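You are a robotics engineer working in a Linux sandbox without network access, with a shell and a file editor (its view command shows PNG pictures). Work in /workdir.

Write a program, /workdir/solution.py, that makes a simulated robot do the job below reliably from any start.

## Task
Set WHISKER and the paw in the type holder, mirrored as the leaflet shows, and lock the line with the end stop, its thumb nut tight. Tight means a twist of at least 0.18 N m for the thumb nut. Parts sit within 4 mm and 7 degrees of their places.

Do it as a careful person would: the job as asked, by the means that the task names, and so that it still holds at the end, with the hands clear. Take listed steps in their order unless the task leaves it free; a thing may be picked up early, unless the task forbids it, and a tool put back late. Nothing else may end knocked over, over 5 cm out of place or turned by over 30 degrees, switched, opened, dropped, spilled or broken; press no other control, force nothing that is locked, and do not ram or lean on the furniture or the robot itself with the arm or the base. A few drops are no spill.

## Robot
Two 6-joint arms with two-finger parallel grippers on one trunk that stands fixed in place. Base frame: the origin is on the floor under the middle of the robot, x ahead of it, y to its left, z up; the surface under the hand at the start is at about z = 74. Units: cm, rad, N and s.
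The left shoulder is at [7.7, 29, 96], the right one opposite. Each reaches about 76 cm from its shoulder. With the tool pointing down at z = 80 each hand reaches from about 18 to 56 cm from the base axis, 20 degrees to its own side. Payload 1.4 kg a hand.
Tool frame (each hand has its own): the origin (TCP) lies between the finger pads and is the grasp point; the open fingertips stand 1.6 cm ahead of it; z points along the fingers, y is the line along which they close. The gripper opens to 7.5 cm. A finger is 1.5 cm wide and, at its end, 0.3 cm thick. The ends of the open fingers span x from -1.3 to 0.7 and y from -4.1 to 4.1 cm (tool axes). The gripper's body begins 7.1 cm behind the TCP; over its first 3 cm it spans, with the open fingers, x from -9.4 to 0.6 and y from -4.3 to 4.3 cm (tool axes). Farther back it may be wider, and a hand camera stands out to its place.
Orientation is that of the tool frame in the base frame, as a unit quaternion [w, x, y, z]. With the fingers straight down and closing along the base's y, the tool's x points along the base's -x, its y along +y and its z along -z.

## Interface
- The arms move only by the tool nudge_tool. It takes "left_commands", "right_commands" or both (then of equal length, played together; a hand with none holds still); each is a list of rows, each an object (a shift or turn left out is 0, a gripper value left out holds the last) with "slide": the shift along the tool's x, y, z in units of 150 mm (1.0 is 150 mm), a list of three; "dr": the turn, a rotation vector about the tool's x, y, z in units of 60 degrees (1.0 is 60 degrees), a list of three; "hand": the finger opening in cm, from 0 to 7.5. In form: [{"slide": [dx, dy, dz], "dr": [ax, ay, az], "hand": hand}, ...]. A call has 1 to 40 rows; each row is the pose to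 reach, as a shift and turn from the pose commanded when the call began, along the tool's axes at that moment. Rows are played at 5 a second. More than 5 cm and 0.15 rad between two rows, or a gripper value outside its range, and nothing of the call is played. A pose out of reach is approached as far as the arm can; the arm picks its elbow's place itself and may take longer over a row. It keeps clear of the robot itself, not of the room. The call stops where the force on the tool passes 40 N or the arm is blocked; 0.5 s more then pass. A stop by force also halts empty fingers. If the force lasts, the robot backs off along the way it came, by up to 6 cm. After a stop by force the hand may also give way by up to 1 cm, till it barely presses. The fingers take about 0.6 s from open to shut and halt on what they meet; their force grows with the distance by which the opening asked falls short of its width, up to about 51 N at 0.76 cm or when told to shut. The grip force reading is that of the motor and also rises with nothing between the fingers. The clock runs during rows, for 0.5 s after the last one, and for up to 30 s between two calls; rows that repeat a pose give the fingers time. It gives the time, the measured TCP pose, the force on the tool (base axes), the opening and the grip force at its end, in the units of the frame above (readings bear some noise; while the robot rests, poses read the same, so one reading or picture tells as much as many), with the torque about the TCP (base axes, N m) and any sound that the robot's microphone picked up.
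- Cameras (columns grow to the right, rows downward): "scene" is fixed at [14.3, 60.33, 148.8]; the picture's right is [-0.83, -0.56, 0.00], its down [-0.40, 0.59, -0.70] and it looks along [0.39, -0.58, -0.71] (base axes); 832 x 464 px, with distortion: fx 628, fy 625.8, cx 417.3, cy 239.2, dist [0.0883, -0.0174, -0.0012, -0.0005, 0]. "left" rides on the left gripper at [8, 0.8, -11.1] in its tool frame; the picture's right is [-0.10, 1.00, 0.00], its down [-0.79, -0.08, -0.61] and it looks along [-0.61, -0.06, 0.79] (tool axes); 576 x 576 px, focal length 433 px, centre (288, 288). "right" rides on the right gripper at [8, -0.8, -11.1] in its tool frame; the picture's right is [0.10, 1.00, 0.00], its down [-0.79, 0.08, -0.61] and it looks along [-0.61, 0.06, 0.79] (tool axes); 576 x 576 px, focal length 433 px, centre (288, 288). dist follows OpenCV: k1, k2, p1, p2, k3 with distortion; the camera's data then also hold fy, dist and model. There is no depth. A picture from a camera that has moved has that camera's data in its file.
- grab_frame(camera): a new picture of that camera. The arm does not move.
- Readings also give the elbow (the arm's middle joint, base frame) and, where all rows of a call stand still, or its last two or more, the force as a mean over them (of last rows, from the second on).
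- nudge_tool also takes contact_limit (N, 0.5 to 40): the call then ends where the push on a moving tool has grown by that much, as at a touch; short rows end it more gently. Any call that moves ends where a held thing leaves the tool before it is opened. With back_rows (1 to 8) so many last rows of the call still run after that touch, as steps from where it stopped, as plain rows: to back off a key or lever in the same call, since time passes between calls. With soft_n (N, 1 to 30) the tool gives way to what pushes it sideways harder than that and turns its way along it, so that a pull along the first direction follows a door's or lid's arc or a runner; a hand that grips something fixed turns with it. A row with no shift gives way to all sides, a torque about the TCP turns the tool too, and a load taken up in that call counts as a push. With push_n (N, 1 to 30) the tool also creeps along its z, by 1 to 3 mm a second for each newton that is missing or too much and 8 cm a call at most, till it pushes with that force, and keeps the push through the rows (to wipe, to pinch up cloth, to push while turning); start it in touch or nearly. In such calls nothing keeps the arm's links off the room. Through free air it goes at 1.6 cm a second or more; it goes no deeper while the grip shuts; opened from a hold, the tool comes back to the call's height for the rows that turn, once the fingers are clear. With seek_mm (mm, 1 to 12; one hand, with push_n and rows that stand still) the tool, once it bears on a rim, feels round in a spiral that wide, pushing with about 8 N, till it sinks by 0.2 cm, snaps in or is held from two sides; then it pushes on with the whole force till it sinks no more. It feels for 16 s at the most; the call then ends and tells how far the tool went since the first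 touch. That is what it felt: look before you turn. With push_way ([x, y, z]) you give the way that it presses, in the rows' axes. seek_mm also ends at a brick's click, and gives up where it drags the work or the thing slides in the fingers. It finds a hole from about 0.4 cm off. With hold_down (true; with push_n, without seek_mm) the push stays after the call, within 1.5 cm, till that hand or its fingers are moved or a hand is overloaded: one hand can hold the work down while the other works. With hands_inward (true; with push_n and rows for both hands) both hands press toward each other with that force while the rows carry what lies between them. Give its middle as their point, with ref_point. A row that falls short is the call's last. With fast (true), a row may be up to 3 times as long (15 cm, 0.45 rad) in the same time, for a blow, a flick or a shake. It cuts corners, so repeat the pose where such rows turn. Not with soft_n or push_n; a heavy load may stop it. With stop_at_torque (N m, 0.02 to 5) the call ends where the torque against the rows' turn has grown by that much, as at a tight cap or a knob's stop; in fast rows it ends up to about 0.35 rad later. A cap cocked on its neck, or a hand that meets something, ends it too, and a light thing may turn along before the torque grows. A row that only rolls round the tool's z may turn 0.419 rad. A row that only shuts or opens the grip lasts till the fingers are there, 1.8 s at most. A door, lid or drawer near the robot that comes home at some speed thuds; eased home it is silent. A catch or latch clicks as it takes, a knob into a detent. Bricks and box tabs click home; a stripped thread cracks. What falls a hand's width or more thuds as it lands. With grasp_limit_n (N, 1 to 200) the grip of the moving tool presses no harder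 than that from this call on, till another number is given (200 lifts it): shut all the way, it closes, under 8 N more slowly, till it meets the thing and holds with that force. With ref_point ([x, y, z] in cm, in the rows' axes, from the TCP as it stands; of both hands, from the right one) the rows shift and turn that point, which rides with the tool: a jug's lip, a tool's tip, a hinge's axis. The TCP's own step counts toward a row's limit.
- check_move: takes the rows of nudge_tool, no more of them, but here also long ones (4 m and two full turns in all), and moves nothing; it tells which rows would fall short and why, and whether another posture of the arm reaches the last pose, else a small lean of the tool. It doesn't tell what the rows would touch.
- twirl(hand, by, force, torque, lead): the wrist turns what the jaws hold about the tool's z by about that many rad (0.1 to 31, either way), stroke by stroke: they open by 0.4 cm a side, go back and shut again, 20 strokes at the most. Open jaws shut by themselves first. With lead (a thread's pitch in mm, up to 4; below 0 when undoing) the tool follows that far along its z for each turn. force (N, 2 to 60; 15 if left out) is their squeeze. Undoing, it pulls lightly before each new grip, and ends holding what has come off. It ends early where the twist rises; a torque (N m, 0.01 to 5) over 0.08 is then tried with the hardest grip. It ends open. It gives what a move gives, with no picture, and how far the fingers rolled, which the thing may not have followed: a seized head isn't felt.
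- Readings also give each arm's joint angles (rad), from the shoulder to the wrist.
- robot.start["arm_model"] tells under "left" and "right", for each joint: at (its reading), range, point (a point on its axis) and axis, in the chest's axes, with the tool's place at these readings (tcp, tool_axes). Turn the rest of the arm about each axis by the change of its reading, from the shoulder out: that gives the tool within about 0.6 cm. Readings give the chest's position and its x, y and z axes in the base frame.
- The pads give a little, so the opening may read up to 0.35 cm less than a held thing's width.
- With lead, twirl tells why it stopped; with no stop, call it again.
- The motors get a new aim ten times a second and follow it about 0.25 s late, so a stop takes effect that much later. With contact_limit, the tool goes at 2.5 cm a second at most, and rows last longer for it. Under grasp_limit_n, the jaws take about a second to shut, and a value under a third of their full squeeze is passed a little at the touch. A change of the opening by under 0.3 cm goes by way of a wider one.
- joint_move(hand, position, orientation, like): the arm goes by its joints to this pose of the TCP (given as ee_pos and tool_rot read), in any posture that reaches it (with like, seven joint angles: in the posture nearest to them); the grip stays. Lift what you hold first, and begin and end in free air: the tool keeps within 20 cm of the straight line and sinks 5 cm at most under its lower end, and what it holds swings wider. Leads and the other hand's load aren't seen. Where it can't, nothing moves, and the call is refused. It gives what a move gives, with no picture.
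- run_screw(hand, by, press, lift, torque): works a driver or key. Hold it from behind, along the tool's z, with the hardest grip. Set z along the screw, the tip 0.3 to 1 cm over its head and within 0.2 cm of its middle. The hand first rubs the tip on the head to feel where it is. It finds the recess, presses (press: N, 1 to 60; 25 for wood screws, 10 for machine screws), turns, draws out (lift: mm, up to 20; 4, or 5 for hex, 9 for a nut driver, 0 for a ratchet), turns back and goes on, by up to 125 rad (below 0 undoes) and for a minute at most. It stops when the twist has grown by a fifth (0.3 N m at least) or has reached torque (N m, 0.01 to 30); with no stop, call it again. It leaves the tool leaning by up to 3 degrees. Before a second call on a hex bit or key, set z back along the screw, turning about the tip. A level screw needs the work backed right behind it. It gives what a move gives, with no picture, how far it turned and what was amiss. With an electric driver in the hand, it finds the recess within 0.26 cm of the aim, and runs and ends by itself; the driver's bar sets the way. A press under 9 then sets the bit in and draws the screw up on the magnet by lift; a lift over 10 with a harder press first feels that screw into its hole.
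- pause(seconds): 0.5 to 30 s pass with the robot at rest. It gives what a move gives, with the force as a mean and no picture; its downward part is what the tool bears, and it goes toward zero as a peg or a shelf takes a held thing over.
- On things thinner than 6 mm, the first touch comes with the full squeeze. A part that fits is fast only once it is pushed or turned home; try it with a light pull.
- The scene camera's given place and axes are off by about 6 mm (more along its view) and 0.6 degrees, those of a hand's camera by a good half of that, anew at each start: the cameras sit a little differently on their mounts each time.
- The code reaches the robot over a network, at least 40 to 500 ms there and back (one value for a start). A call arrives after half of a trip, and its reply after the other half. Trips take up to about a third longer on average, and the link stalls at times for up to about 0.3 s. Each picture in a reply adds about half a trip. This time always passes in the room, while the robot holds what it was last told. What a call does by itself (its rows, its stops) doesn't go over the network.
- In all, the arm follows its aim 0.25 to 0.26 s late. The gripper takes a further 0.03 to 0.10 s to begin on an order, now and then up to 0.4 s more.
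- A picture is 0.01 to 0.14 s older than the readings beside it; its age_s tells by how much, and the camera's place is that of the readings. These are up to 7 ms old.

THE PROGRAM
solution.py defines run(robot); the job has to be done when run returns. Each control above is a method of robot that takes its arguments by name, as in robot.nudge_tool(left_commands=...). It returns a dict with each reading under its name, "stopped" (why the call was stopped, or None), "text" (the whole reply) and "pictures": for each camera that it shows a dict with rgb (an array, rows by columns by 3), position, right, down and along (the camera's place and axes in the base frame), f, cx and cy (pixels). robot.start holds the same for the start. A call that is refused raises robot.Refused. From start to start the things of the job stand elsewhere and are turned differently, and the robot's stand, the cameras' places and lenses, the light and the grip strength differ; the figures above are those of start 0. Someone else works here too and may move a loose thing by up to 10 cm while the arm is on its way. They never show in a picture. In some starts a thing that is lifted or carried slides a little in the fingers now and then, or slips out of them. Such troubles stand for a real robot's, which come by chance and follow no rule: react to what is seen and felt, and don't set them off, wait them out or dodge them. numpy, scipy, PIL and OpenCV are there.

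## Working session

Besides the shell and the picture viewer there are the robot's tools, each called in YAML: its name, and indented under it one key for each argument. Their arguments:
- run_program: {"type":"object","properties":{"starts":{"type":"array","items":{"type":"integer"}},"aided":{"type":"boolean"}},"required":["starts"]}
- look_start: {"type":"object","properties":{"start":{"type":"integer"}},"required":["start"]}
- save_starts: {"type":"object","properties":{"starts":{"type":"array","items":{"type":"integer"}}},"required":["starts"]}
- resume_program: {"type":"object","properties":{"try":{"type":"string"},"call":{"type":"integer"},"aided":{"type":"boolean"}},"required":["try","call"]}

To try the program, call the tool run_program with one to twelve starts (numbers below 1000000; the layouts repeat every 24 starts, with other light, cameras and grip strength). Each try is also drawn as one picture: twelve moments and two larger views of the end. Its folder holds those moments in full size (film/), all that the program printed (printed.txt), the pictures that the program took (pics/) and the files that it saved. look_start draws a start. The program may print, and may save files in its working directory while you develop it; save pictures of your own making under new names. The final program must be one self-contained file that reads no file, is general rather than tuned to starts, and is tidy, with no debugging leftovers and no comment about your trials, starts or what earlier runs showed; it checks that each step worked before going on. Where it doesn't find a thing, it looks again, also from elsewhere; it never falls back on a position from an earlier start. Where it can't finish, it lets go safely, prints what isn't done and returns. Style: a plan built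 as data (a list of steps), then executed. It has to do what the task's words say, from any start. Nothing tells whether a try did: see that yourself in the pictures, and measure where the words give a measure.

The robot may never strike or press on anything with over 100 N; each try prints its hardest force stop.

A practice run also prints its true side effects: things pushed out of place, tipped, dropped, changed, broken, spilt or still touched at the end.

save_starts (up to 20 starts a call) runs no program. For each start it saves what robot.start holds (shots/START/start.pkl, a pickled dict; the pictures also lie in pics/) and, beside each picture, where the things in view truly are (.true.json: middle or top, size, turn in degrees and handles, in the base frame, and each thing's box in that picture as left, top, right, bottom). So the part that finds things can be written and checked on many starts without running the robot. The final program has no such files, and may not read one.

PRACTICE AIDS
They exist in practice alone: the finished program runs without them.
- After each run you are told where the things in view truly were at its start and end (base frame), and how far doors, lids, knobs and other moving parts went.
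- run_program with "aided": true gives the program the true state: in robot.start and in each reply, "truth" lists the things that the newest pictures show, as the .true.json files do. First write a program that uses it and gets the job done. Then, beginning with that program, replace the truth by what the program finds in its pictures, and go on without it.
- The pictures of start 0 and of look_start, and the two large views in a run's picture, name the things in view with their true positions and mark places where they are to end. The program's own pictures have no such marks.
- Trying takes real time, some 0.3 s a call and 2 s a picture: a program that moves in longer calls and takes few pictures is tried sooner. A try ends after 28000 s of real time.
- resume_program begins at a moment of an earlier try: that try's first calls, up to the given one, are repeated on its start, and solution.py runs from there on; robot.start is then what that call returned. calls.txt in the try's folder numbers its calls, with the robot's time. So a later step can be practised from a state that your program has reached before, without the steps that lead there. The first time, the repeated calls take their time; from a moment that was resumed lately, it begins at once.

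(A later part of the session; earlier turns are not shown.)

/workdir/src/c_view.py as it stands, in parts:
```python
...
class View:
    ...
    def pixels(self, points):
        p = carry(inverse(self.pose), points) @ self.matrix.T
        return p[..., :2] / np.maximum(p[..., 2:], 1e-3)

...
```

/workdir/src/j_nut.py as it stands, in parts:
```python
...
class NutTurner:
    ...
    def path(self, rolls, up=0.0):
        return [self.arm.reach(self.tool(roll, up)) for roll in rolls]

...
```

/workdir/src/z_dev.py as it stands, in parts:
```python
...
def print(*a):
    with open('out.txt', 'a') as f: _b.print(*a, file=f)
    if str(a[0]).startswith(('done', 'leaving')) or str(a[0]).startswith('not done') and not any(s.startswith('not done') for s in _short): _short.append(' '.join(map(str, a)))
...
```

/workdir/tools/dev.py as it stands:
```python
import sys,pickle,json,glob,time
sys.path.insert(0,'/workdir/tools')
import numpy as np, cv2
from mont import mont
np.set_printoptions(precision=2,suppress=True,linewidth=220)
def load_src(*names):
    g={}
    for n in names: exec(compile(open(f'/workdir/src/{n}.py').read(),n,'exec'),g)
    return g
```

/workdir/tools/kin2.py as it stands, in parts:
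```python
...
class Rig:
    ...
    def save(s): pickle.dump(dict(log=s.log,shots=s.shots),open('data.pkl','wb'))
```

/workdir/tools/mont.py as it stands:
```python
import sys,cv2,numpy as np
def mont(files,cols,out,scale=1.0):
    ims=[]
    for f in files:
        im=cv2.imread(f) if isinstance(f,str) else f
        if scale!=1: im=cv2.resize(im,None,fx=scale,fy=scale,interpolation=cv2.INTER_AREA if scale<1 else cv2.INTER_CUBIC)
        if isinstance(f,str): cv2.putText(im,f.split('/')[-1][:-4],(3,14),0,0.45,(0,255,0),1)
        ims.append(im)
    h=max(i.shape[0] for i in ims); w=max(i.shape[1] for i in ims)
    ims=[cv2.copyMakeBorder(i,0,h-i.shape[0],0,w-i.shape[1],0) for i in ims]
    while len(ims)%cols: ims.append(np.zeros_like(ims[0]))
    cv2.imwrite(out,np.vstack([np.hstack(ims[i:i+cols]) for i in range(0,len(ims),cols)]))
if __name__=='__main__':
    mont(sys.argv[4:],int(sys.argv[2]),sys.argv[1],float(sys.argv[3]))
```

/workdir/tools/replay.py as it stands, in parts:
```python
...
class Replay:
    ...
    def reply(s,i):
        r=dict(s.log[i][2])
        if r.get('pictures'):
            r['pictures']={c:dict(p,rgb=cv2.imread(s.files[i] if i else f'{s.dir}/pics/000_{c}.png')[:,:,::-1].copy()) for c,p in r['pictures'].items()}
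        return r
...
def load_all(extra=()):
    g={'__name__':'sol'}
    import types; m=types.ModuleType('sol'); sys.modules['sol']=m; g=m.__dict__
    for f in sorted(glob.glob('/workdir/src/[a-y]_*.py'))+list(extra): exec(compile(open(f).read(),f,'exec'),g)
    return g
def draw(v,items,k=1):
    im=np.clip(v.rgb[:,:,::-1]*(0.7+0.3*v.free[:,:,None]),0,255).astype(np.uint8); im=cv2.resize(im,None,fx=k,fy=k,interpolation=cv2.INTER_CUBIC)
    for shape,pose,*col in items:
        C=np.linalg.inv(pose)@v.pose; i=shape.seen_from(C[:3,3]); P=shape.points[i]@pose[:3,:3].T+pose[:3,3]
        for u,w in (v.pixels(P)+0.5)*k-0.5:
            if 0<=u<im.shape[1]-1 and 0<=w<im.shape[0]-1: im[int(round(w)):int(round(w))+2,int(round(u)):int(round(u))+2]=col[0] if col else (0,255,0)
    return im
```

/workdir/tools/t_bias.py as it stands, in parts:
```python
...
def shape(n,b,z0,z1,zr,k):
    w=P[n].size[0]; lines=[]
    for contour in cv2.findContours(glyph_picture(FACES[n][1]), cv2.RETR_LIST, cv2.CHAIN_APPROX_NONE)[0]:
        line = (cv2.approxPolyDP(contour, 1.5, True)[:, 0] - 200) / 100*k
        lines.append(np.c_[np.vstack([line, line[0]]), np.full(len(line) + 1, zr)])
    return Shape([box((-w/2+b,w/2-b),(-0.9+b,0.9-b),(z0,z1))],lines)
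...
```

```bash
cd /workdir && cat tools/show.py; cat tools/calls.py | head -30; python3 tools/calls.py 038_start48 330 336; cut -c1-200 runs/038_start59/out.txt | grep -v '^  down' | grep -v fallen | head -170
```

```text
# show.py run call[,call..] [crop x0,y0,x1,y1] [k]
import sys; sys.path.insert(0,'/workdir/tools')
from replay import *
from mont import mont
g=load_all(); P=g['make_parts'](); S={n:p.shape for n,p in P.items()}; S['holder']=g['HOLDER']
R=Replay(sys.argv[1]); f=R.dir+'/fits.pkl'; rec=pickle.load(open(f,'rb')) if os.path.exists(f) else []
x0,y0,x1,y1=map(int,sys.argv[3].split(',')) if len(sys.argv)>3 else (0,0,576,576); k=int(sys.argv[4]) if len(sys.argv)>4 else 1
ims=[]
for c in map(int,sys.argv[2].split(',')):
    while c not in R.files: c+=1
    pic=list(R.reply(c)['pictures'].values())[0]; v=g['View'](pic,np.eye(4))
    last={r['name']:r for r in rec if r['call']==c and r['name'] in S}
    im=draw(v,[(S[n],r['seen'],(0,255,0) if n=='holder' else (255,0,255)) for n,r in last.items()],k)[y0*k:y1*k,x0*k:x1*k].copy()
    cv2.putText(im,str(c)+' '+' '.join('%s %.2f'%(n,r['support']) for n,r in last.items()),(3,14),0,0.45,(0,255,255),1); ims.append(im)
mont(ims,min(len(ims),max(1,2000//ims[0].shape[1])),'/workdir/view/a.png')
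# calls.py run first last : per-call summary with the tracked command offset
import sys; sys.path.insert(0,'/workdir/tools')
from replay import *
np.set_printoptions(precision=2,suppress=True,linewidth=220)
g=load_all(); R=Replay(sys.argv[1]); a,b=int(sys.argv[2]),int(sys.argv[3]); names=sys.argv[4:]
for i in range(a,b+1):
    n,kw,r=R.log[i]; T=R.truth(i)
    tr=[(k,T[k]['centre'],T[k].get('yaw')) for k in names if k in T]
    if n=='grab_frame': print(i,'pic',*tr); continue
    h='left' if 'left_commands' in kw or kw.get('hand')=='left' else 'right'
    rows=kw.get(h+'_commands',[{}]); last=rows[-1]
    q=g['backward'](h,g['read_pose'](r,h))
    print(i,h[0],len(rows),'F' if kw.get('fast') else ' ',np.array(last.get('slide',[0]*3))*15,last.get('hand') and round(last['hand'],2),'->',np.array(r[h+'_ee_pos']),r[h+'_grip_width'],np.array(r[h+'_wrist_force']),q,*tr,r['stopped'] or '',*[x for x in r['text'].split('\n') if not x.startswith(('left', 'right', 'chest', 't:'))])
330 l 20   [-16.92 -42.29  17.8 ] None -> [59.55 11.67 83.25] 7.51 [-7.2  2.1  0. ] [0.33 1.01 0.94 0.71 1.66 0.3 ] 
331 pic
332 l 15   [-0.61  3.85  0.61] None -> [61.29 15.55 83.18] 7.51 [-14.5   0.7  -0.5] [ 0.13  1.15  0.72  0.96  0.91 -1.15] 
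333 pic
334 l 8   [-2.57  0.72  2.41] 7.5 -> [61.82 12.94 79.96] 7.51 [11.3 -0.1 -2.7] [ 0.16  1.02  1.2   0.31  0.89 -0.72] 
335 pic
336 l 2   [2.14 0.07 0.39] None -> [61.93 13.07 79.95] 7.51 [-4.5  0.7 -0.9] [ 0.15  1.02  1.2   0.3   0.89 -0.71] 
vote 0.58 mat [ 25.5   59.25 -19.25  26.25] missing []
topple thumb nut 8.743955063535642
  near thumb nut 0.92 1.00 [ 0.28 -0.21  0.52] -0.0 z 74.52
  near thumb nut 0.95 1.00 [-0.09 -0.04 -0.03] -0.0 z 74.49
   hold 0.96 0.71 [ 0.01 -0.09 -0.08] 1.7
  put 0.6 [0.4  0.02 0.17]
  near thumb nut 0.82 1.00 [-0.61  0.18  0.27] 0.0 z 75.46
EXP thumb nut no topple
@ 51
DROPPED {'name': 'thumb nut', 'centre': [42.0, 19.0, 75.3], 'size': [2.7, 2.7, 1.6], 'yaw': -64.0, 'tilt': 90, 'foot_top_z': [73.4, 77.2]}
@ 58
  study thumb nut [41.5 18.7 74. ] 3 0.73 ('lean 90', array([41.46, 18.97, 75.1 ]))
   truth {'name': 'thumb nut', 'centre': [42.0, 19.0, 75.3], 'size': [2.7, 2.7, 1.6], 'yaw': -64.0, 'tilt': 90, 'foot_top_z': [73.4, 77.2]}
righting thumb nut 9.5 n 20 left lean 90 -> 0 tilt 49 skew 0 [42.17 19.34] [28.53 -3.19]
  near thumb nut 0.90 1.00 [0.22 0.21 0.02] 0.0 z 75.56
  near thumb nut 0.86 1.00 [-0.23  0.05  0.13] -0.0 z 75.61
   hold 0.86 0.77 [ 0.01 -0.13 -0.11] 2.4
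   !! 87 None ["left hand out of reach, approached as far as the arm can: row 39 (row 39: the arm would meet the robot's body; short by 0.5 cm and 0.035 rad)", "left joints allow a turn about the tool
recover thumb nut: the left arm fell short of a pose
SETBACK
@ 87
  put 0.6 [0.77 0.03 0.45]
  near thumb nut 0.81 1.00 [-0.07 -0.23  0.33] -0.0 z 75.72
   truth {'name': 'thumb nut', 'centre': [45.6, 3.9, 75.3], 'size': [2.7, 2.7, 1.6], 'yaw': -115.0, 'tilt': 90, 'foot_top_z': [73.4, 77.2]}
righting thumb nut 10.2 n 8 left lean 90 -> 0 tilt 49 skew 0 [45.54  3.57] [28.47 -2.12]
  near thumb nut 0.83 1.00 [ 0.18  0.38 -0.44] 0.0 z 75.72
  near thumb nut 0.84 1.00 [-0.04  0.21 -0.  ] 0.0 z 75.93
   hold 0.85 0.70 [ 0.01  0.01 -0.02] 1.9
   !! 112 None ["left hand out of reach, approached as far as the arm can: row 33 (row 33: the arm would meet the robot's body; short by 0.6 cm and 0.087 rad)", "left joints allow a turn about the too
recover thumb nut: the left arm fell short of a pose
SETBACK
@ 112
  put 0.6 [ 0.37 -0.05  0.73]
  near thumb nut 0.80 1.00 [-0.05 -0.26 -0.44] 0.0 z 75.99
   truth {'name': 'thumb nut', 'centre': [42.1, 5.3, 75.4], 'size': [2.7, 2.7, 1.6], 'yaw': -64.0, 'tilt': 90, 'foot_top_z': [73.4, 77.3]}
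righting thumb nut 8.8 n 17 right lean 90 -> 0 tilt 49 skew 0 [42.17  5.52] [ 27.79 -14.16]
  near thumb nut 0.86 1.00 [-0.08  0.43 -0.11] 0.0 z 75.77
  near thumb nut 0.93 1.00 [-0.02  0.01  0.02] -0.0 z 75.78
   hold 0.98 0.79 [-0.02 -0.11 -0.1 ] 1.9
  put 0.6 [0.33 0.06 1.12]
  near thumb nut 0.97 1.00 [-0.17 -0.07  0.09] -0.0 z 75.42
   truth {'name': 'thumb nut', 'centre': [28.6, -14.7, 74.8], 'size': [2.7, 2.7, 1.6], 'yaw': 74.0, 'tilt': 0, 'foot_top_z': [74.0, 75.6]}
topple end stop 10.917178312448494
  near end stop 0.85 1.00 [0.05 0.64 0.18] 0.9 z 74.18
  near end stop 0.77 1.00 [-0.25 -0.15  0.13] -0.6 z 74.31
   hold 0.98 0.69 [-0.    0.14 -0.04] 5.5
  put 0.6 [ 0.2  -0.05  0.01]
  near end stop 0.88 1.00 [-0.27 -0.28  0.03] -0.0 z 75.25
topple end stop 11.10929562321296
  near end stop 0.92 1.00 [ 0.75 -0.61  0.74] -0.2 z 75.51
  near end stop 0.82 1.00 [ 0.11  0.03 -0.25] 0.1 z 75.48
   hold 0.96 0.72 [-0.01  0.05  0.01] 5.6
  put 0.6 [0.64 0.92 1.79]
  near end stop 0.99 1.00 [-0.06  0.04  0.61] 1.6 z 76.73
DROPPED {'name': 'end stop', 'centre': [43.2, 2.8, 74.7], 'size': [4.2, 1.8, 1.4], 'yaw': 64.0, 'tilt': 180, 'foot_top_z': [74.0, 75.4]}
@ 189
   truth {'name': 'end stop', 'centre': [43.2, 2.8, 74.7], 'size': [4.2, 1.8, 1.4], 'yaw': 64.0, 'tilt': 180, 'foot_top_z': [74.0, 75.4]}
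  near I 0.85 1.00 [-0.29 -1.66  0.56] 0.2 z 74.56
  near I 0.97 1.00 [-0.1  -0.06  0.16] -0.2 z 74.71
   hold 0.88 0.58 [-0.03 -0.02  0.1 ] 1.3
DROPPED {'name': 'brass i type', 'centre': [52.1, 4.0, 76.7], 'size': [1.1, 1.8, 2.3], 'yaw': -36.0, 'tilt': 122, 'foot_top_z': [75.2, 78.2]}
@ 206
  on holder I 0.34 [ 2.93 -1.42  2.13  0.   -0.01 -1.56]
  study I [51.25  4.15 74.  ] 3 0.82 ('lean 122', array([51.91,  3.8 , 76.86]))
   truth {'name': 'brass i type', 'centre': [52.1, 4.0, 76.7], 'size': [1.1, 1.8, 2.3], 'yaw': -36.0, 'tilt': 122, 'foot_top_z': [75.2, 78.2]}
righting I 14.6 n 82 left lean 122 -> 90 tilt 38 skew 0 [51.52  2.92] [35.05 13.23]
  near I 0.78 1.00 [-0.3   0.53 -0.3 ] -2.5 z 77.96
  near I 0.93 1.00 [ 0.18 -0.11 -0.  ] -0.0 z 77.92
   hold 0.72 0.65 [-0.24 -0.1   0.02] 8.1
  put 0.6 [ 0.89 -0.27  0.33]
  near I 0.81 1.00 [ 0.4  -0.21 -0.07] -0.2 z 75.15
   truth {'name': 'brass i type', 'centre': [37.5, 14.0, 74.9], 'size': [1.1, 1.8, 2.3], 'yaw': -16.0, 'tilt': 90, 'foot_top_z': [74.0, 75.8]}
righting I 9.3 n 22 left lean 90 -> 0 tilt 41 skew 0 [35.81 13.02] [36.04 12.49]
  near I 0.83 1.00 [-0.32 -0.13 -0.18] 0.2 z 74.75
  near I 0.82 1.00 [-0.1  -0.02  0.05] -1.1 z 74.74
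   hold 0.85 0.56 [-0.02  0.25  0.02] 3.4
  put 0.6 [0.65 0.45 0.7 ]
  near I 0.78 1.00 [0.03 0.28 0.02] -2.1 z 74.62
   truth {'name': 'brass i type', 'centre': [37.5, 13.0, 75.1], 'size': [1.1, 1.8, 2.3], 'yaw': -40.0, 'tilt': 0, 'foot_top_z': [74.0, 76.3]}
  near W 0.91 1.00 [ 0.65 -0.16  0.86] -0.2 z 74.86
  near W 0.95 1.00 [0.09 0.08 0.19] 0.0 z 75.05
   hold 0.93 0.64 [ 0.01 -0.14 -0.03] 1.0
DROPPED {'name': 'brass w type', 'centre': [29.6, 23.9, 74.9], 'size': [2.2, 1.8, 2.3], 'yaw': 80.0, 'tilt': 90, 'foot_top_z': [74.0, 75.8]}
@ 283
  study W [28.45 23.8  74.  ] 3 0.85 ('lean 90', array([28.78, 23.81, 74.84]))
   truth {'name': 'brass w type', 'centre': [29.6, 23.9, 74.9], 'size': [2.2, 1.8, 2.3], 'yaw': 80.0, 'tilt': 90, 'foot_top_z': [74.0, 75.8]}
righting W 5.0 n 6 left lean 90 -> 90 tilt 0 skew 0 [29.91 23.64] [31.31 18.42]
  near W 0.84 1.00 [-0.12  0.06  0.3 ] -0.5 z 74.83
  near W 0.83 1.00 [-0.09 -0.14  0.1 ] -0.1 z 74.97
   hold 0.89 0.35 [-0.25  0.24  0.04] 3.8
  put 0.6 [ 0.02 -0.06 -0.05]
  near W 0.87 1.00 [ 0.27 -0.25 -0.02] -0.3 z 75.13
   truth {'name': 'brass w type', 'centre': [31.9, 17.5, 74.9], 'size': [2.2, 1.8, 2.3], 'yaw': 170.0, 'tilt': 90, 'foot_top_z': [74.0, 75.8]}
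righting W 11.6 n 53 right lean 90 -> 0 tilt 49 skew 0 [31.07 18.43] [ 48.57 -16.33]
  near W 0.73 1.00 [-0.63 -0.51 -0.99] 0.2 z 75.40
  near W 0.94 1.00 [-0.02 -0.22  0.72] -0.1 z 75.62
   hold 0.93 0.66 [ 0.02  0.22 -0.14] 4.3
  put 0.6 [0.31 0.11 1.13]
  near W 0.97 1.00 [ 0.1  -0.2   0.04] 0.7 z 75.31
   truth {'name': 'brass w type', 'centre': [49.4, -16.3, 75.1], 'size': [2.2, 1.8, 2.3], 'yaw': -169.0, 'tilt': 0, 'foot_top_z': [74.0, 76.3]}
  near S 0.86 1.00 [-1.28  0.15  0.05] -1.1 z 74.05
  near S 0.92 1.00 [ 0.08 -0.17  0.49] 1.0 z 74.55
   hold 0.93 0.62 [ 0.04 -0.01  0.06] 0.9
DROPPED {'name': 'brass s type', 'centre': [51.5, 6.5, 76.4], 'size': [1.4, 1.8, 2.3], 'yaw': -154.0, 'tilt': 122, 'foot_top_z': [75.2, 77.6]}
@ 352
  on holder S 0.04 [ 2.57  0.08  1.11 -0.01 -0.    0.  ]
  study S [50.65  6.4  74.  ] 3 0.89 ('lean 121', array([51.06,  6.12, 76.7 ]))
   truth {'name': 'brass s type', 'centre': [51.5, 6.5, 76.4], 'size': [1.4, 1.8, 2.3], 'yaw': -154.0, 'tilt': 122, 'foot_top_z': [75.2, 77.6]}
righting S 6.0 n 8 left lean 121 -> 90 tilt 31 skew 0 [51.95  6.56] [45.87 23.61]
  near S 0.60 0.98 [ 0.21  0.14 -0.85] 3.0 z 77.56
recover S: the S isn't where it was
SETBACK
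@ 368
  on holder S 0.05 [ 2.51  0.09  1.12 -0.01  0.    0.01]
  study S [51.4  6.1 74. ] 3 0.87 ('lean 121', array([51.06,  6.2 , 76.63]))
   truth {'name': 'brass s type', 'centre': [51.5, 6.5, 76.4], 'size': [1.4, 1.8, 2.3], 'yaw': -154.0, 'tilt': 122, 'foot_top_z': [75.2, 77.6]}
righting S 5.6 n 4 right lean 121 -> 90 tilt 31 skew 0 [51.95  6.64] [33.6   3.36]
  near S 0.50 1.00 [ 0.02  0.23 -0.31] -0.8 z 77.40
recover S: the S isn't where it was
SETBACK
@ 393
  on holder S 0.03 [ 2.41  0.06  1.17 -0.01 -0.    0.  ]
  study S [51.4   6.25 74.  ] 3 0.88 ('lean 121', array([51.  ,  6.25, 76.73]))
   truth {'name': 'brass s type', 'centre': [51.5, 6.5, 76.4], 'size': [1.4, 1.8, 2.3], 'yaw': -154.0, 'tilt': 122, 'foot_top_z': [75.2, 77.6]}
righting S 5.7 n 2 left lean 121 -> 90 tilt 31 skew 0 [51.89  6.68] [35.48 19.37]
  near S 0.65 0.98 [-0.17 -0.37 -0.81] 4.7 z 77.58
  near S 0.63 1.00 [0.19 0.28 0.24] -2.5 z 77.56
   hold 0.88 0.57 [-0.1  -0.02 -0.06] 2.3
  put 0.6 [ 0.05  0.01 -0.17]
  near S 0.91 1.00 [0.1  0.13 0.45] 0.0 z 74.64
   truth {'name': 'brass s type', 'centre': [35.2, 18.6, 74.7], 'size': [1.4, 1.8, 2.3], 'yaw': 36.0, 'tilt': 90, 'foot_top_z': [74.0, 75.4]}
righting S 9.3 n 3 left lean 90 -> 0 tilt 41 skew 0 [35.13 19.26] [ 39.92 -12.44]
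  near S 0.91 1.00 [-0.17  0.03  0.12] -0.1 z 74.52
  near S 0.82 1.00 [-0.1   0.23 -0.05] -0.5 z 74.42
   hold 0.88 0.64 [0.1  0.03 0.07] 2.4
  put 0.6 [ 0.67 -0.66  0.98]
  near S 0.89 1.00 [ 0.09  0.06 -0.03] -0.2 z 75.14
   truth {'name': 'brass s type', 'centre': [41.3, -12.9, 75.1], 'size': [1.4, 1.8, 2.3], 'yaw': 114.0, 'tilt': 0, 'foot_top_z': [74.0, 76.3]}
  near paw 0.91 1.00 [-1.31  0.63  0.14] -3.9 z 74.14
  near paw 0.95 1.00 [0.19 0.12 0.05] -0.9 z 74.19
   hold 0.96 0.67 [-0.    0.    0.04] 1.1
DROPPED {'name': 'brass paw type', 'centre': [42.2, 5.5, 74.9], 'size': [2.0, 1.8, 2.3], 'yaw': -122.0, 'tilt': 90, 'foot_top_z': [74.0, 75.8]}
@ 470
  study paw [41.2   5.65 74.  ] 3 0.82 ('lean 90', array([41.66,  5.24, 75.27]))
   truth {'name': 'brass paw type', 'centre': [42.2, 5.5, 74.9], 'size': [2.0, 1.8, 2.3], 'yaw': -122.0, 'tilt': 90, 'foot_top_z': [74.0, 75.8]}
righting paw 9.1 n 26 left lean 90 -> 0 tilt 49 skew 0 [42.64  4.65] [28.94 13.87]
  near paw 0.85 1.00 [ 0.35  0.45 -0.15] 0.9 z 75.33
  near paw 0.90 1.00 [-0.16  0.05  0.15] 0.6 z 75.38
   hold 0.97 0.61 [-0.   -0.    0.03] 3.4
  put 0.6 [ 0.18 -0.14  0.07]
  near paw 0.91 1.00 [-0.04 -0.02  0.01] -0.2 z 74.13
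   truth {'name': 'brass paw type', 'centre': [30.0, 13.9, 75.1], 'size': [2.0, 1.8, 2.3], 'yaw': -48.0, 'tilt': 0, 'foot_top_z': [74.0, 76.3]}
  near K 0.89 1.00 [ 0.44 -0.85  0.48] -0.7 z 74.48
  near K 0.85 1.00 [-0.03  0.1   0.26] 0.8 z 74.74
   hold 0.93 0.57 [0.01 0.08 0.24] 1.2
DROPPED {'name': 'brass k type', 'centre': [51.4, 6.3, 76.4], 'size': [1.6, 1.8, 2.3], 'yaw': 25.0, 'tilt': 90, 'foot_top_z': [75.2, 77.6]}
@ 515
  on holder K 0.00 [ 1.04  0.05  1.16 -0.01  0.   -0.  ]
  study K [51.1  6.1 74. ] 3 0.88 ('lean 90', array([51.  ,  6.08, 76.74]))
   truth {'name': 'brass k type', 'centre': [51.4, 6.3, 76.4], 'size': [1.6, 1.8, 2.3], 'yaw': 25.0, 'tilt': 90, 'foot_top_z': [75.2, 77.6]}
righting K 6.0 n 7 left lean 90 -> 90 tilt 50 skew 0 [50.5   7.11] [38.68 23.31]
  near K 0.53 0.94 [-0.01  0.15  0.23] -2.6 z 76.85
recover K: the K isn't where it was
SETBACK
@ 532
  on holder K 0.03 [ 0.98 -0.02  1.84 -0.   -0.   -0.  ]
  study K [50.5  6.1 74. ] 3 0.86 ('lean 89', array([51.07,  6.08, 76.74]))
   truth {'name': 'brass k type', 'centre': [51.4, 6.3, 76.4], 'size': [1.6, 1.8, 2.3], 'yaw': 25.0, 'tilt': 90, 'foot_top_z': [75.2, 77.6]}
righting K 6.0 n 9 left lean 89 -> 90 tilt 50 skew 0 [50.55  7.1 ] [47.91 23.79]
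  near K 0.60 0.91 [-0.06  0.11  0.13] -0.8 z 76.85
```

```bash
cd /workdir && python3 tools/show.py 038_start48 134,335,358,381 138,138,438,438 1 && cp view/a.png view/b.png && python3 tools/show.py 038_start59 368,393,532,557,582,188 138,138,438,438 1 && python3 -c "
from PIL import Image
a=Image.open('view/b.png');b=Image.open('view/a.png');c=Image.new('RGB',(1800,600));c.paste(a,(0,0));c.paste(b,(0,300));c.save('view/a.png')"
```

```text
(no output)
```

View /workdir/view/a.png

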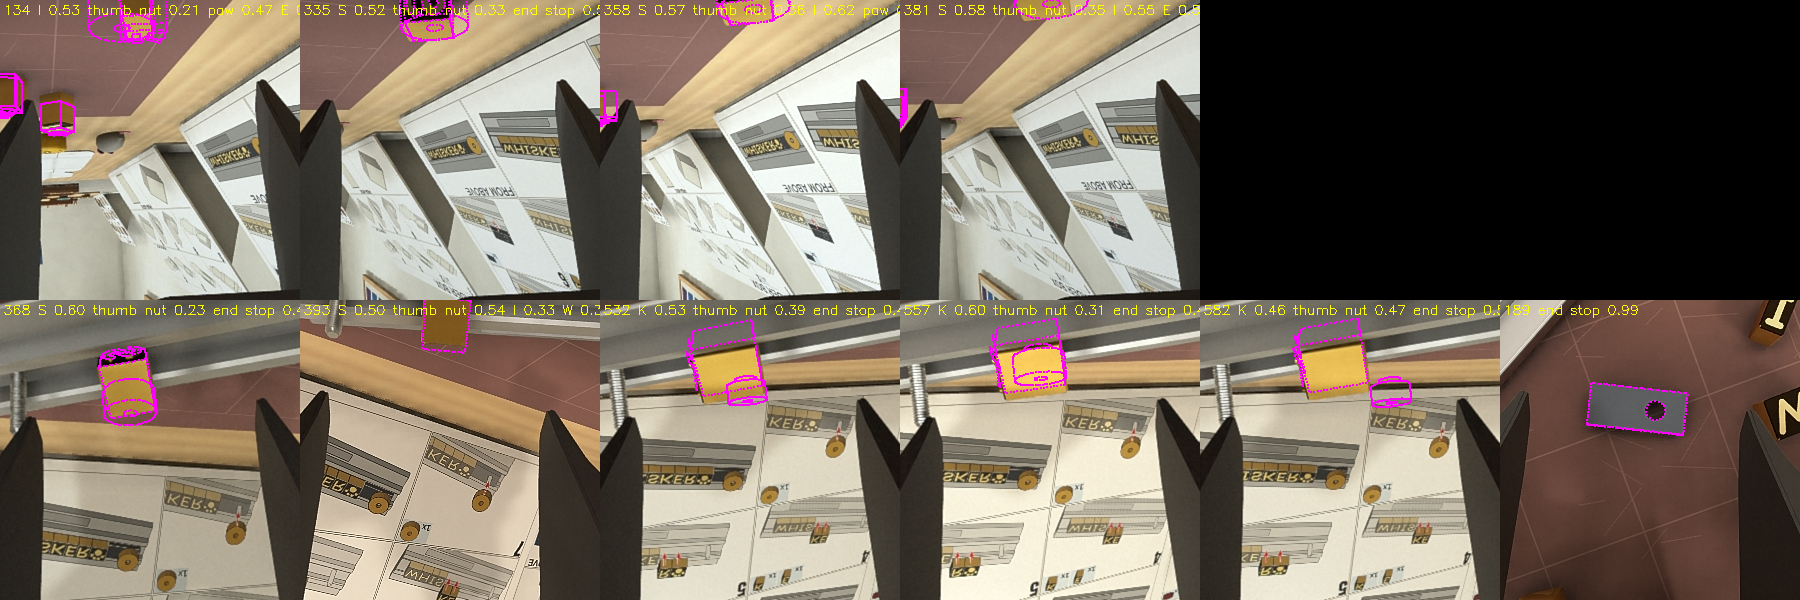

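```bash
cd /workdir && cat > tools/one.py <<'E'
# one.py run name call[,call..] : the raw picture and the last fit of that part, cropped round it
import sys; sys.path.insert(0,'/workdir/tools')
from replay import *
from mont import mont
g=load_all(); P=g['make_parts'](); S={n:p.shape for n,p in P.items()}; S['holder']=g['HOLDER']
R=Replay(sys.argv[1]); rec=pickle.load(open(R.dir+'/fits.pkl','rb')); name=sys.argv[2]; ims=[]; h=int(sys.argv[4]) if len(sys.argv)>4 else 90; k=2
for c in map(int,sys.argv[3].split(',')):
    while c not in R.files: c+=1
    pic=list(R.reply(c)['pictures'].values())[0]; v=g['View'](pic,np.eye(4))
    r=[r for r in rec if r['call']==c and r['name']==name][-1]
    x,y=np.clip(v.pixels(g['carry'](r['seen'],S[name].middle)),h,576-h).astype(int)
    for L in ([],[(S[name],r['seen'],(255,0,255))]):
        im=draw(v,L,k)[(y-h)*k:(y+h)*k,(x-h)*k:(x+h)*k].copy(); cv2.putText(im,'%d %.2f'%(c,r['support']),(3,14),0,0.45,(0,255,255),1); ims.append(im)
mont(ims,min(len(ims),max(1,1800//ims[0].shape[1])//2*2),'/workdir/view/a.png')
E
python3 tools/one.py 038_start48 S 335,358,381,404 90
```

```text
(no output)
```

View /workdir/view/a.png

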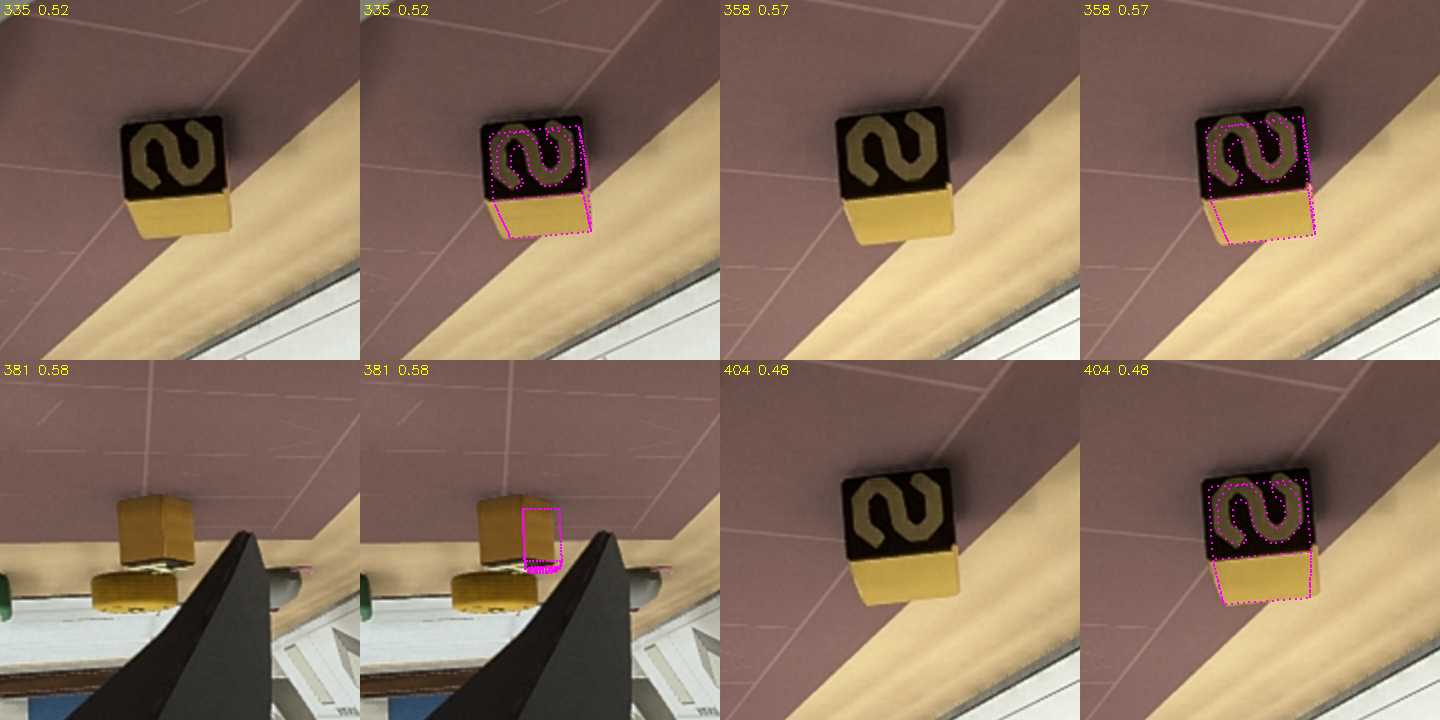

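```bash
cd /workdir && cat > tools/body.py <<'E'
import sys,glob; sys.path.insert(0,'/workdir/tools')
from replay import *
np.set_printoptions(precision=2,suppress=True,linewidth=220)
g=load_all()
for d in sorted(glob.glob('/workdir/runs/*/log.pkl')):
    log=pickle.load(open(d,'rb'))
    for i,(n,kw,r) in enumerate(log):
        if "robot's body" in r.get('text',''):
            h='left' if 'left_commands' in kw or kw.get('hand')=='left' else 'right'
            P=g['read_pose'](r,h); q=g['backward'](h,P)
            print(d.split('/')[-2],i,h,q,'tcp',P[:3,3],'elbow',r[h+'_elbow'],'wrist',g['carry'](P,-g['WRIST_TO_TCP']),'body x min',g['carry'](P,g['BODY_POINTS'])[g['carry'](P,g['BODY_POINTS'])[:,0].argmin()],[x for x in r['text'].split('\n') if 'body' in x][0][-90:])
E
python3 tools/body.py; python3 - <<'E'
import pickle
s=pickle.load(open('/workdir/shots/0/start.pkl','rb')) if __import__('os').path.exists('/workdir/shots/0/start.pkl') else None
print(s.keys()); print(s['arm_model'])
E
```

```text
dict_keys(['stopped', 'text', 't', 'left_ee_pos', 'left_tool_rot', 'left_wrist_force', 'left_wrist_torque', 'left_grip_width', 'left_gripper_force', 'left_joint angles', 'left_elbow', 'right_ee_pos', 'right_tool_rot', 'right_wrist_force', 'right_wrist_torque', 'right_grip_width', 'right_gripper_force', 'right_joint angles', 'right_elbow', 'chest position', 'chest axes', 'pictures', 'arm_model'])
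{'left': {'at': [0.54105, 0.26512, 0.0, 1.61216, 1.26117, 1.55998, 0.525], 'range': [[-2.58309, 3.01942], [-1.53589, 2.05949], [0.0, 0.0], [0.03491, 3.05433], [-1.53589, 1.53589], [0.03491, 3.10669], [-2.05949, 2.05949]], 'point': [[6.0, 30.0, -4.09], [7.71, 28.97, 0.0], [7.71, 28.97, 0.0], [13.64, 25.41, 25.48], [35.21, 12.44, 23.81], [38.62, 10.4, 16.42], [35.22, 12.39, 12.88]], 'axis': [[0.0, 0.0, -1.0], [0.5151, 0.8571, 0.0], [0.0, 0.0, 0.0], [0.5151, 0.8571, 0.0], [0.5151, 0.8571, 0.0], [0.8571, -0.5151, 0.0031], [0.0029, 0.0109, 0.9999]], 'slides': [False, False, False, False, False, False, False], 'tcp': [30.79, 12.32, -0.21], 'tool_axes': [[-0.9999, 0.0161, 0.0027], [0.0161, 0.9998, -0.0109], [-0.0029, -0.0109, -0.9999]]}, 'right': {'at': [0.3091, 0.27419, 0.0, 1.60169, 1.26693, 1.55683, 0.30212], 'range': [[-2.58309, 3.01942], [-1.53589, 2.05949], [0.0, 0.0], [0.03491, 3.05433], [-1.53589, 1.53589], [0.03491, 3.10669], [-2.05949, 2.05949]], 'point': [[6.0, -30.0, -4.09], [7.9, -29.39, 0.0], [7.9, -29.39, 0.0], [14.71, -27.22, 25.41], [38.69, -19.56, 23.78], [42.45, -18.36, 16.37], [38.67, -19.52, 12.85]], 'axis': [[0.0, 0.0, 1.0], [-0.3042, 0.9526, 0.0], [0.0, 0.0, 0.0], [-0.3042, 0.9526, 0.0], [-0.3042, 0.9526, 0.0], [-0.9526, -0.3042, 0.0012], [-0.0054, 0.013, -0.9999]], 'slides': [False, False, False, False, False, False, False], 'tcp': [34.19, -19.38, -0.23], 'tool_axes': [[-1.0, -0.007, 0.0053], [-0.0069, 0.9999, 0.0131], [-0.0054, 0.013, -0.9999]]}}Traceback (most recent call last):
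  File "/workdir/tools/body.py", line 7, in <module>
    for i,(n,kw,r) in enumerate(log):
          ^^^^^^^^
ValueError: not enough values to unpack (expected 3, got 2)
```

View /workdir/runs/038_start59/film.png

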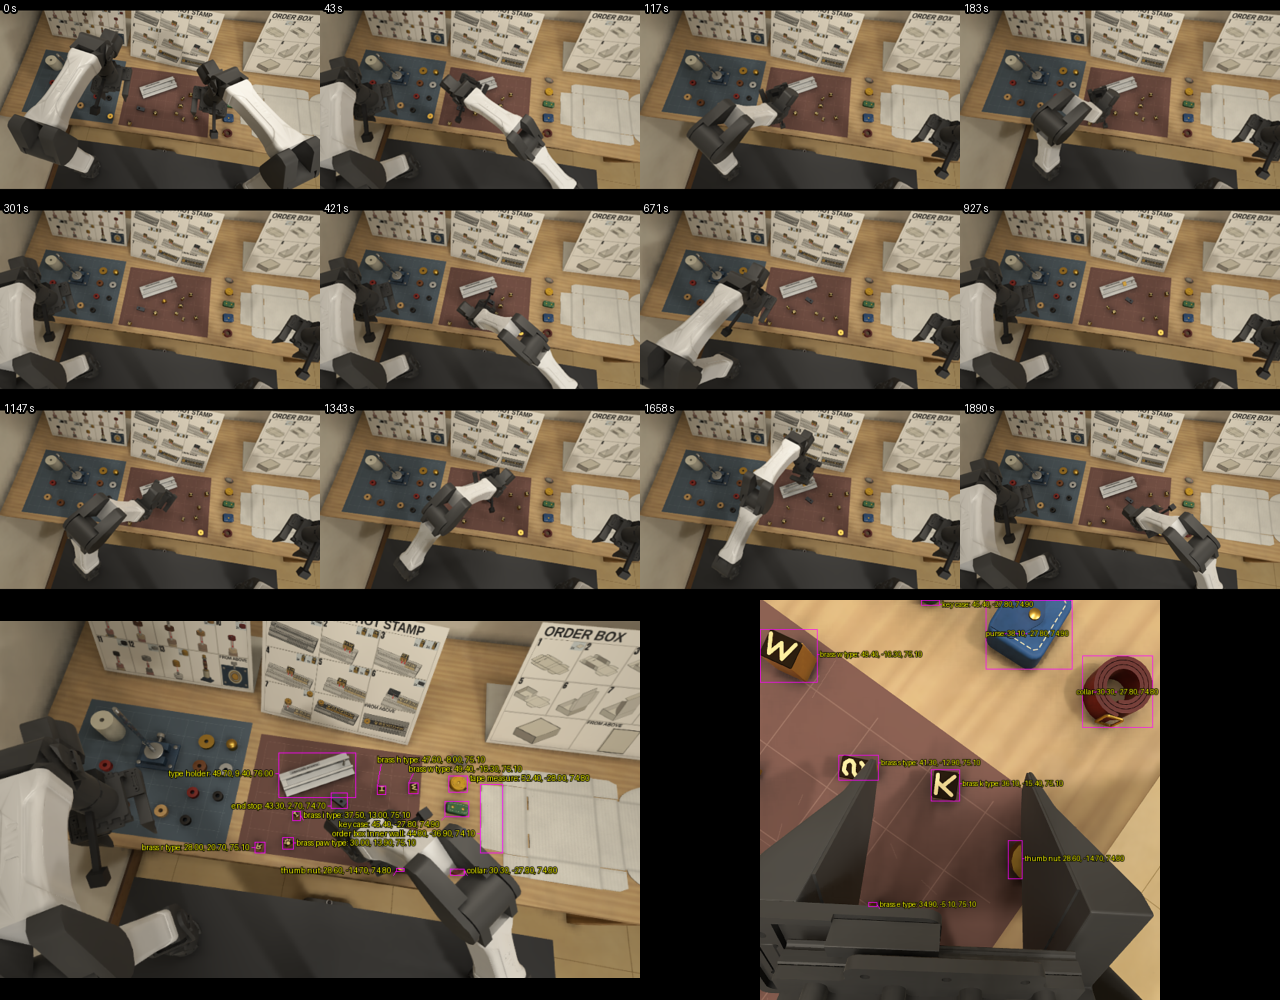

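```bash
cd /workdir && sed -i "s/for i,(n,kw,r) in enumerate(log):/for i,(n,kw,r) in enumerate(l for l in log if len(l)==3):/" tools/body.py && python3 tools/body.py; python3 tools/calls.py 038_start59 85 88; python3 tools/calls.py 038_start48 93 97
```

```text
85 l 2   [-3.37  0.6  -2.47] None -> [40.79 18.17 82.43] 2.53 [-0.9  0.5 -3.4] [ 0.58  0.3   2.39 -0.15  2.33  0.76] 
86 pic
87 l 40   [ 11.13 -13.54 -15.82] None -> [30.39 -0.72 83.68] 2.53 [0.5 6.5 0.6] [ 1.27  0.58  1.99  0.42  2.3  -1.41] 
88 l 2   [ 0.34 -0.1   0.16] None -> [30.46 -0.69 83.68] 2.53 [-1.1  4.4  2. ] [ 1.27  0.58  1.99  0.42  2.3  -1.43] 
93 r 1   [ 0.47  0.09 -0.46] None -> [33.95  5.95 80.23] 7.47 [ 1.   0.3 -3.5] [ 1.21  1.04  1.25  0.99  2.24 -1.25] 
94 r 7   [1.07 6.22 0.03] 7.5 -> [31.13  0.26 81.02] 7.47 [ 1.4  5.5 -1.9] [ 1.24  0.73  1.83  0.62  2.25 -1.41] 
95 pic
96 r 12 F [-2.48  0.15  3.14] 6.6 -> [30.81  0.79 79.37] 6.55 [-0.9 -5.1  1.3] [ 1.26  0.78  1.83  0.56  2.28 -1.42] 
97 r 2   [ 0.19 -0.36 -0.25] None -> [31.04  1.16 79.72] 6.55 [ 0.1 -4.3  1.2] [ 1.26  0.79  1.81  0.56  2.29 -1.41] Traceback (most recent call last):
  File "/workdir/tools/body.py", line 8, in <module>
    if "robot's body" in r.get('text',''):
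                         ^^^^^
AttributeError: 'float' object has no attribute 'get'
```

```bash
cd /workdir && cat > tools/body.py <<'E'
import sys,glob; sys.path.insert(0,'/workdir/tools')
from replay import *
np.set_printoptions(precision=1,suppress=True,linewidth=220)
g=load_all(); ok=[]
for d in sorted(glob.glob('/workdir/runs/0[2-9]*/log.pkl')):
    log=pickle.load(open(d,'rb'))
    for i,l in enumerate(log):
        if len(l)!=3 or not isinstance(l[2],dict) or l[0]!='nudge_tool' or 'text' not in l[2]: continue
        n,kw,r=l
        h='left' if 'left_commands' in kw or kw.get('hand')=='left' else 'right'
        P=g['read_pose'](r,h); q=g['backward'](h,P); B=g['carry'](P,g['BODY_POINTS']); w=g['carry'](P,-g['WRIST_TO_TCP']); cam=g['carry'](P,[8.7,0,-12])
        s=(d.split('/')[-2],i,h,q,'tcp',P[:3,3],'elbow',np.array(r[h+'_elbow']),'wrist',w,'cam',cam,'body x min',B[B[:,0].argmin()])
        if "robot's body" in r['text']: print('HIT',*s)
        else: ok.append((B[:,0].min()+max(abs(B[B[:,0].argmin(),1])-10,0),np.hypot(*w[:2]),s))
for k in (0,1):
    ok.sort(key=lambda o:o[k]); print()
    seen=set()
    for o in ok:
        if o[2][0] not in seen and len(seen)<8: seen.add(o[2][0]); print(*o[2])
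E
python3 tools/body.py
```

```text
HIT 037_start48 43 right [ 1.2  0.7  1.5  0.6  1.4 -0.4] tcp [21.  15.8 85.1] elbow [ 12.4 -12.6 116.6] wrist [ 21.6  12.6 102. ] cam [22.3  2.8 92.1] body x min [16.3 19.9 95.1]
HIT 037_start48 46 left [ 1.  -0.2  2.4  0.9  1.8  1.1] tcp [17.1 14.7 87.7] elbow [  4.6  32.  122. ] wrist [ 17.9  13.1 104.8] cam [ 6.3 11.6 97.3] body x min [ 4.  11.2 96.8]
HIT 037_start48 48 left [ 0.9 -0.2  2.4  0.9  1.8  1. ] tcp [17.  15.5 87.5] elbow [  4.7  31.8 122.1] wrist [ 18.5  13.3 104.5] cam [ 6.4 13.6 97.7] body x min [ 4.  13.5 97.2]
HIT 037_start48 50 left [ 0.9 -0.2  2.4  0.9  1.8  1. ] tcp [17.  15.6 87.5] elbow [  4.7  31.8 122.1] wrist [ 18.4  13.3 104.5] cam [ 6.3 13.6 97.7] body x min [ 4.  13.5 97.2]
HIT 038_start48 96 right [ 1.3  0.8  1.8  0.6  2.3 -1.4] tcp [30.8  0.8 79.4] elbow [ 12.4 -10.4 114.7] wrist [17.7  6.1 89.2] cam [29.4  0.4 94.1] body x min [15.7  3.7 82.2]
HIT 038_start59 87 left [ 1.3  0.6  2.   0.4  2.3 -1.4] tcp [30.4 -0.7 83.7] elbow [ 10.9  14.2 118.1] wrist [16.5 -4.2 93.2] cam [27.9  2.2 98. ] body x min [15.1 -3.1 85.8]
HIT 038_start59 112 left [ 1.3  0.6  2.   0.4  2.2 -1.5] tcp [30.1 -2.1 82.8] elbow [ 11.   14.2 118. ] wrist [17.  -4.8 93.7] cam [29.   1.2 97.3] body x min [14.9 -3.7 86.4]

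038_start59 113 left [ 1.3  0.6  2.   0.4  2.2 -1.5] tcp [30.1 -2.2 82.9] elbow [ 11.   14.2 118. ] wrist [17.  -4.9 93.7] cam [29.1  1.  97.3] body x min [15.  -3.8 86.5]
036_start50 418 left [0.8 0.4 1.7 1.  1.6 0.8] tcp [27.5  2.3 88.7] elbow [ 14.7  20.4 120. ] wrist [ 31.2   2.2 105.5] cam [ 18.3   2.6 100.3] body x min [ 15.9   2.7 100.2]
038_start48 101 right [ 1.3  0.7  1.8  0.6  2.3 -1.4] tcp [31.   1.  81.7] elbow [ 12.1 -11.1 115.5] wrist [17.7  6.4 91.2] cam [29.2  0.7 96.4] body x min [15.9  4.1 84.2]
032_start4 586 right [0.8 0.4 1.7 1.1 1.5 0.8] tcp [26.8 -3.6 89.9] elbow [ 14.4 -21.5 120.5] wrist [ 31.6  -4.3 106.4] cam [ 18.4  -3.5 102.1] body x min [ 16.   -3.4 102.1]
037_start48 69 right [0.8 0.5 1.7 0.8 1.6 0.6] tcp [29.  -2.4 84.6] elbow [ 15.8 -19.2 119.2] wrist [ 31.7  -1.6 101.6] cam [19.4 -4.7 95.7] body x min [17.1 -5.2 95.5]
034_start56 2 right [0.7 0.3 1.4 1.4 1.6 0.7] tcp [28.9 -6.1 98.2] elbow [ 13.9 -23.  121. ] wrist [ 33.   -6.2 114.9] cam [ 20.   -6.1 110. ] body x min [ 17.6  -6.1 109.9]
036_start56 2 right [0.7 0.3 1.4 1.4 1.6 0.7] tcp [28.9 -6.1 98.2] elbow [ 13.9 -23.  121. ] wrist [ 33.   -6.2 114.9] cam [ 20.   -6.2 110. ] body x min [ 17.6  -6.1 110. ]
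030_start18 2 right [0.7 0.3 1.5 1.3 1.6 0.7] tcp [28.9 -6.4 97.5] elbow [ 14.  -23.1 121. ] wrist [ 33.1  -6.5 114.2] cam [ 20.1  -6.9 109.4] body x min [ 17.7  -7.  109.4]

038_start59 88 left [ 1.3  0.6  2.   0.4  2.3 -1.4] tcp [30.5 -0.7 83.7] elbow [ 10.9  14.2 118.1] wrist [16.6 -4.2 93.2] cam [28.   2.1 98. ] body x min [15.2 -3.  85.9]
038_start48 99 right [ 1.3  0.7  1.8  0.6  2.3 -1.4] tcp [31.1  1.1 81.7] elbow [ 12.1 -11.1 115.5] wrist [17.7  6.5 91.1] cam [29.2  0.7 96.4] body x min [15.9  4.1 84.1]
036_start56 140 right [ 0.8  0.4  2.5 -0.6  1.6  0. ] tcp [32.6  0.  78.5] elbow [ 14.8 -20.1 119.9] wrist [26.1 -7.3 92.6] cam [ 22.7 -11.   79.6] body x min [ 20.4 -11.4  79.4]
032_start4 278 left [ 0.9  0.5  1.9  0.7  1.5 -1.1] tcp [30.7  4.9 81.4] elbow [ 15.2  18.8 119.3] wrist [28.9  2.  98.3] cam [34.1 13.7 92.9] body x min [22.8 -1.2 92.6]
036_start50 55 right [ 1.   0.7  1.7  0.6  1.6 -0.3] tcp [28.4  1.2 76.9] elbow [ 16.8 -13.8 115.8] wrist [28.7  4.  93.9] cam [25.3 -8.1 88. ] body x min [23.  -7.5 87.9]
036_start59 270 left [ 0.6  0.2  2.4  0.4  1.6 -1.2] tcp [28.3 19.9 78.4] elbow [ 12.7  25.2 121.7] wrist [26.3 15.6 94.9] cam [29.5 28.4 90.4] body x min [21.2 11.7 88.7]
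037_start59 64 left [ 0.6  0.3  2.6 -0.5  2.2 -0.3] tcp [39.4 19.2 83. ] elbow [ 13.   25.  121.6] wrist [27.8 14.5 94.8] cam [25.4 23.8 84.8] body x min [23.1 23.5 85.5]
037_start48 69 right [0.8 0.5 1.7 0.8 1.6 0.6] tcp [29.  -2.4 84.6] elbow [ 15.8 -19.2 119.2] wrist [ 31.7  -1.6 101.6] cam [19.4 -4.7 95.7] body x min [17.1 -5.2 95.5]
```

```bash
cd /workdir && python3 tools/calls.py 038_start59 44 84 | grep pic | tr '\n' ' '; python3 tools/one.py 038_start59 'thumb nut' 51,64,66,68,80,102 75
```

```text
51 pic 58 pic 60 pic 62 pic 65 pic 68 pic 70 pic 72 pic 74 pic 
```

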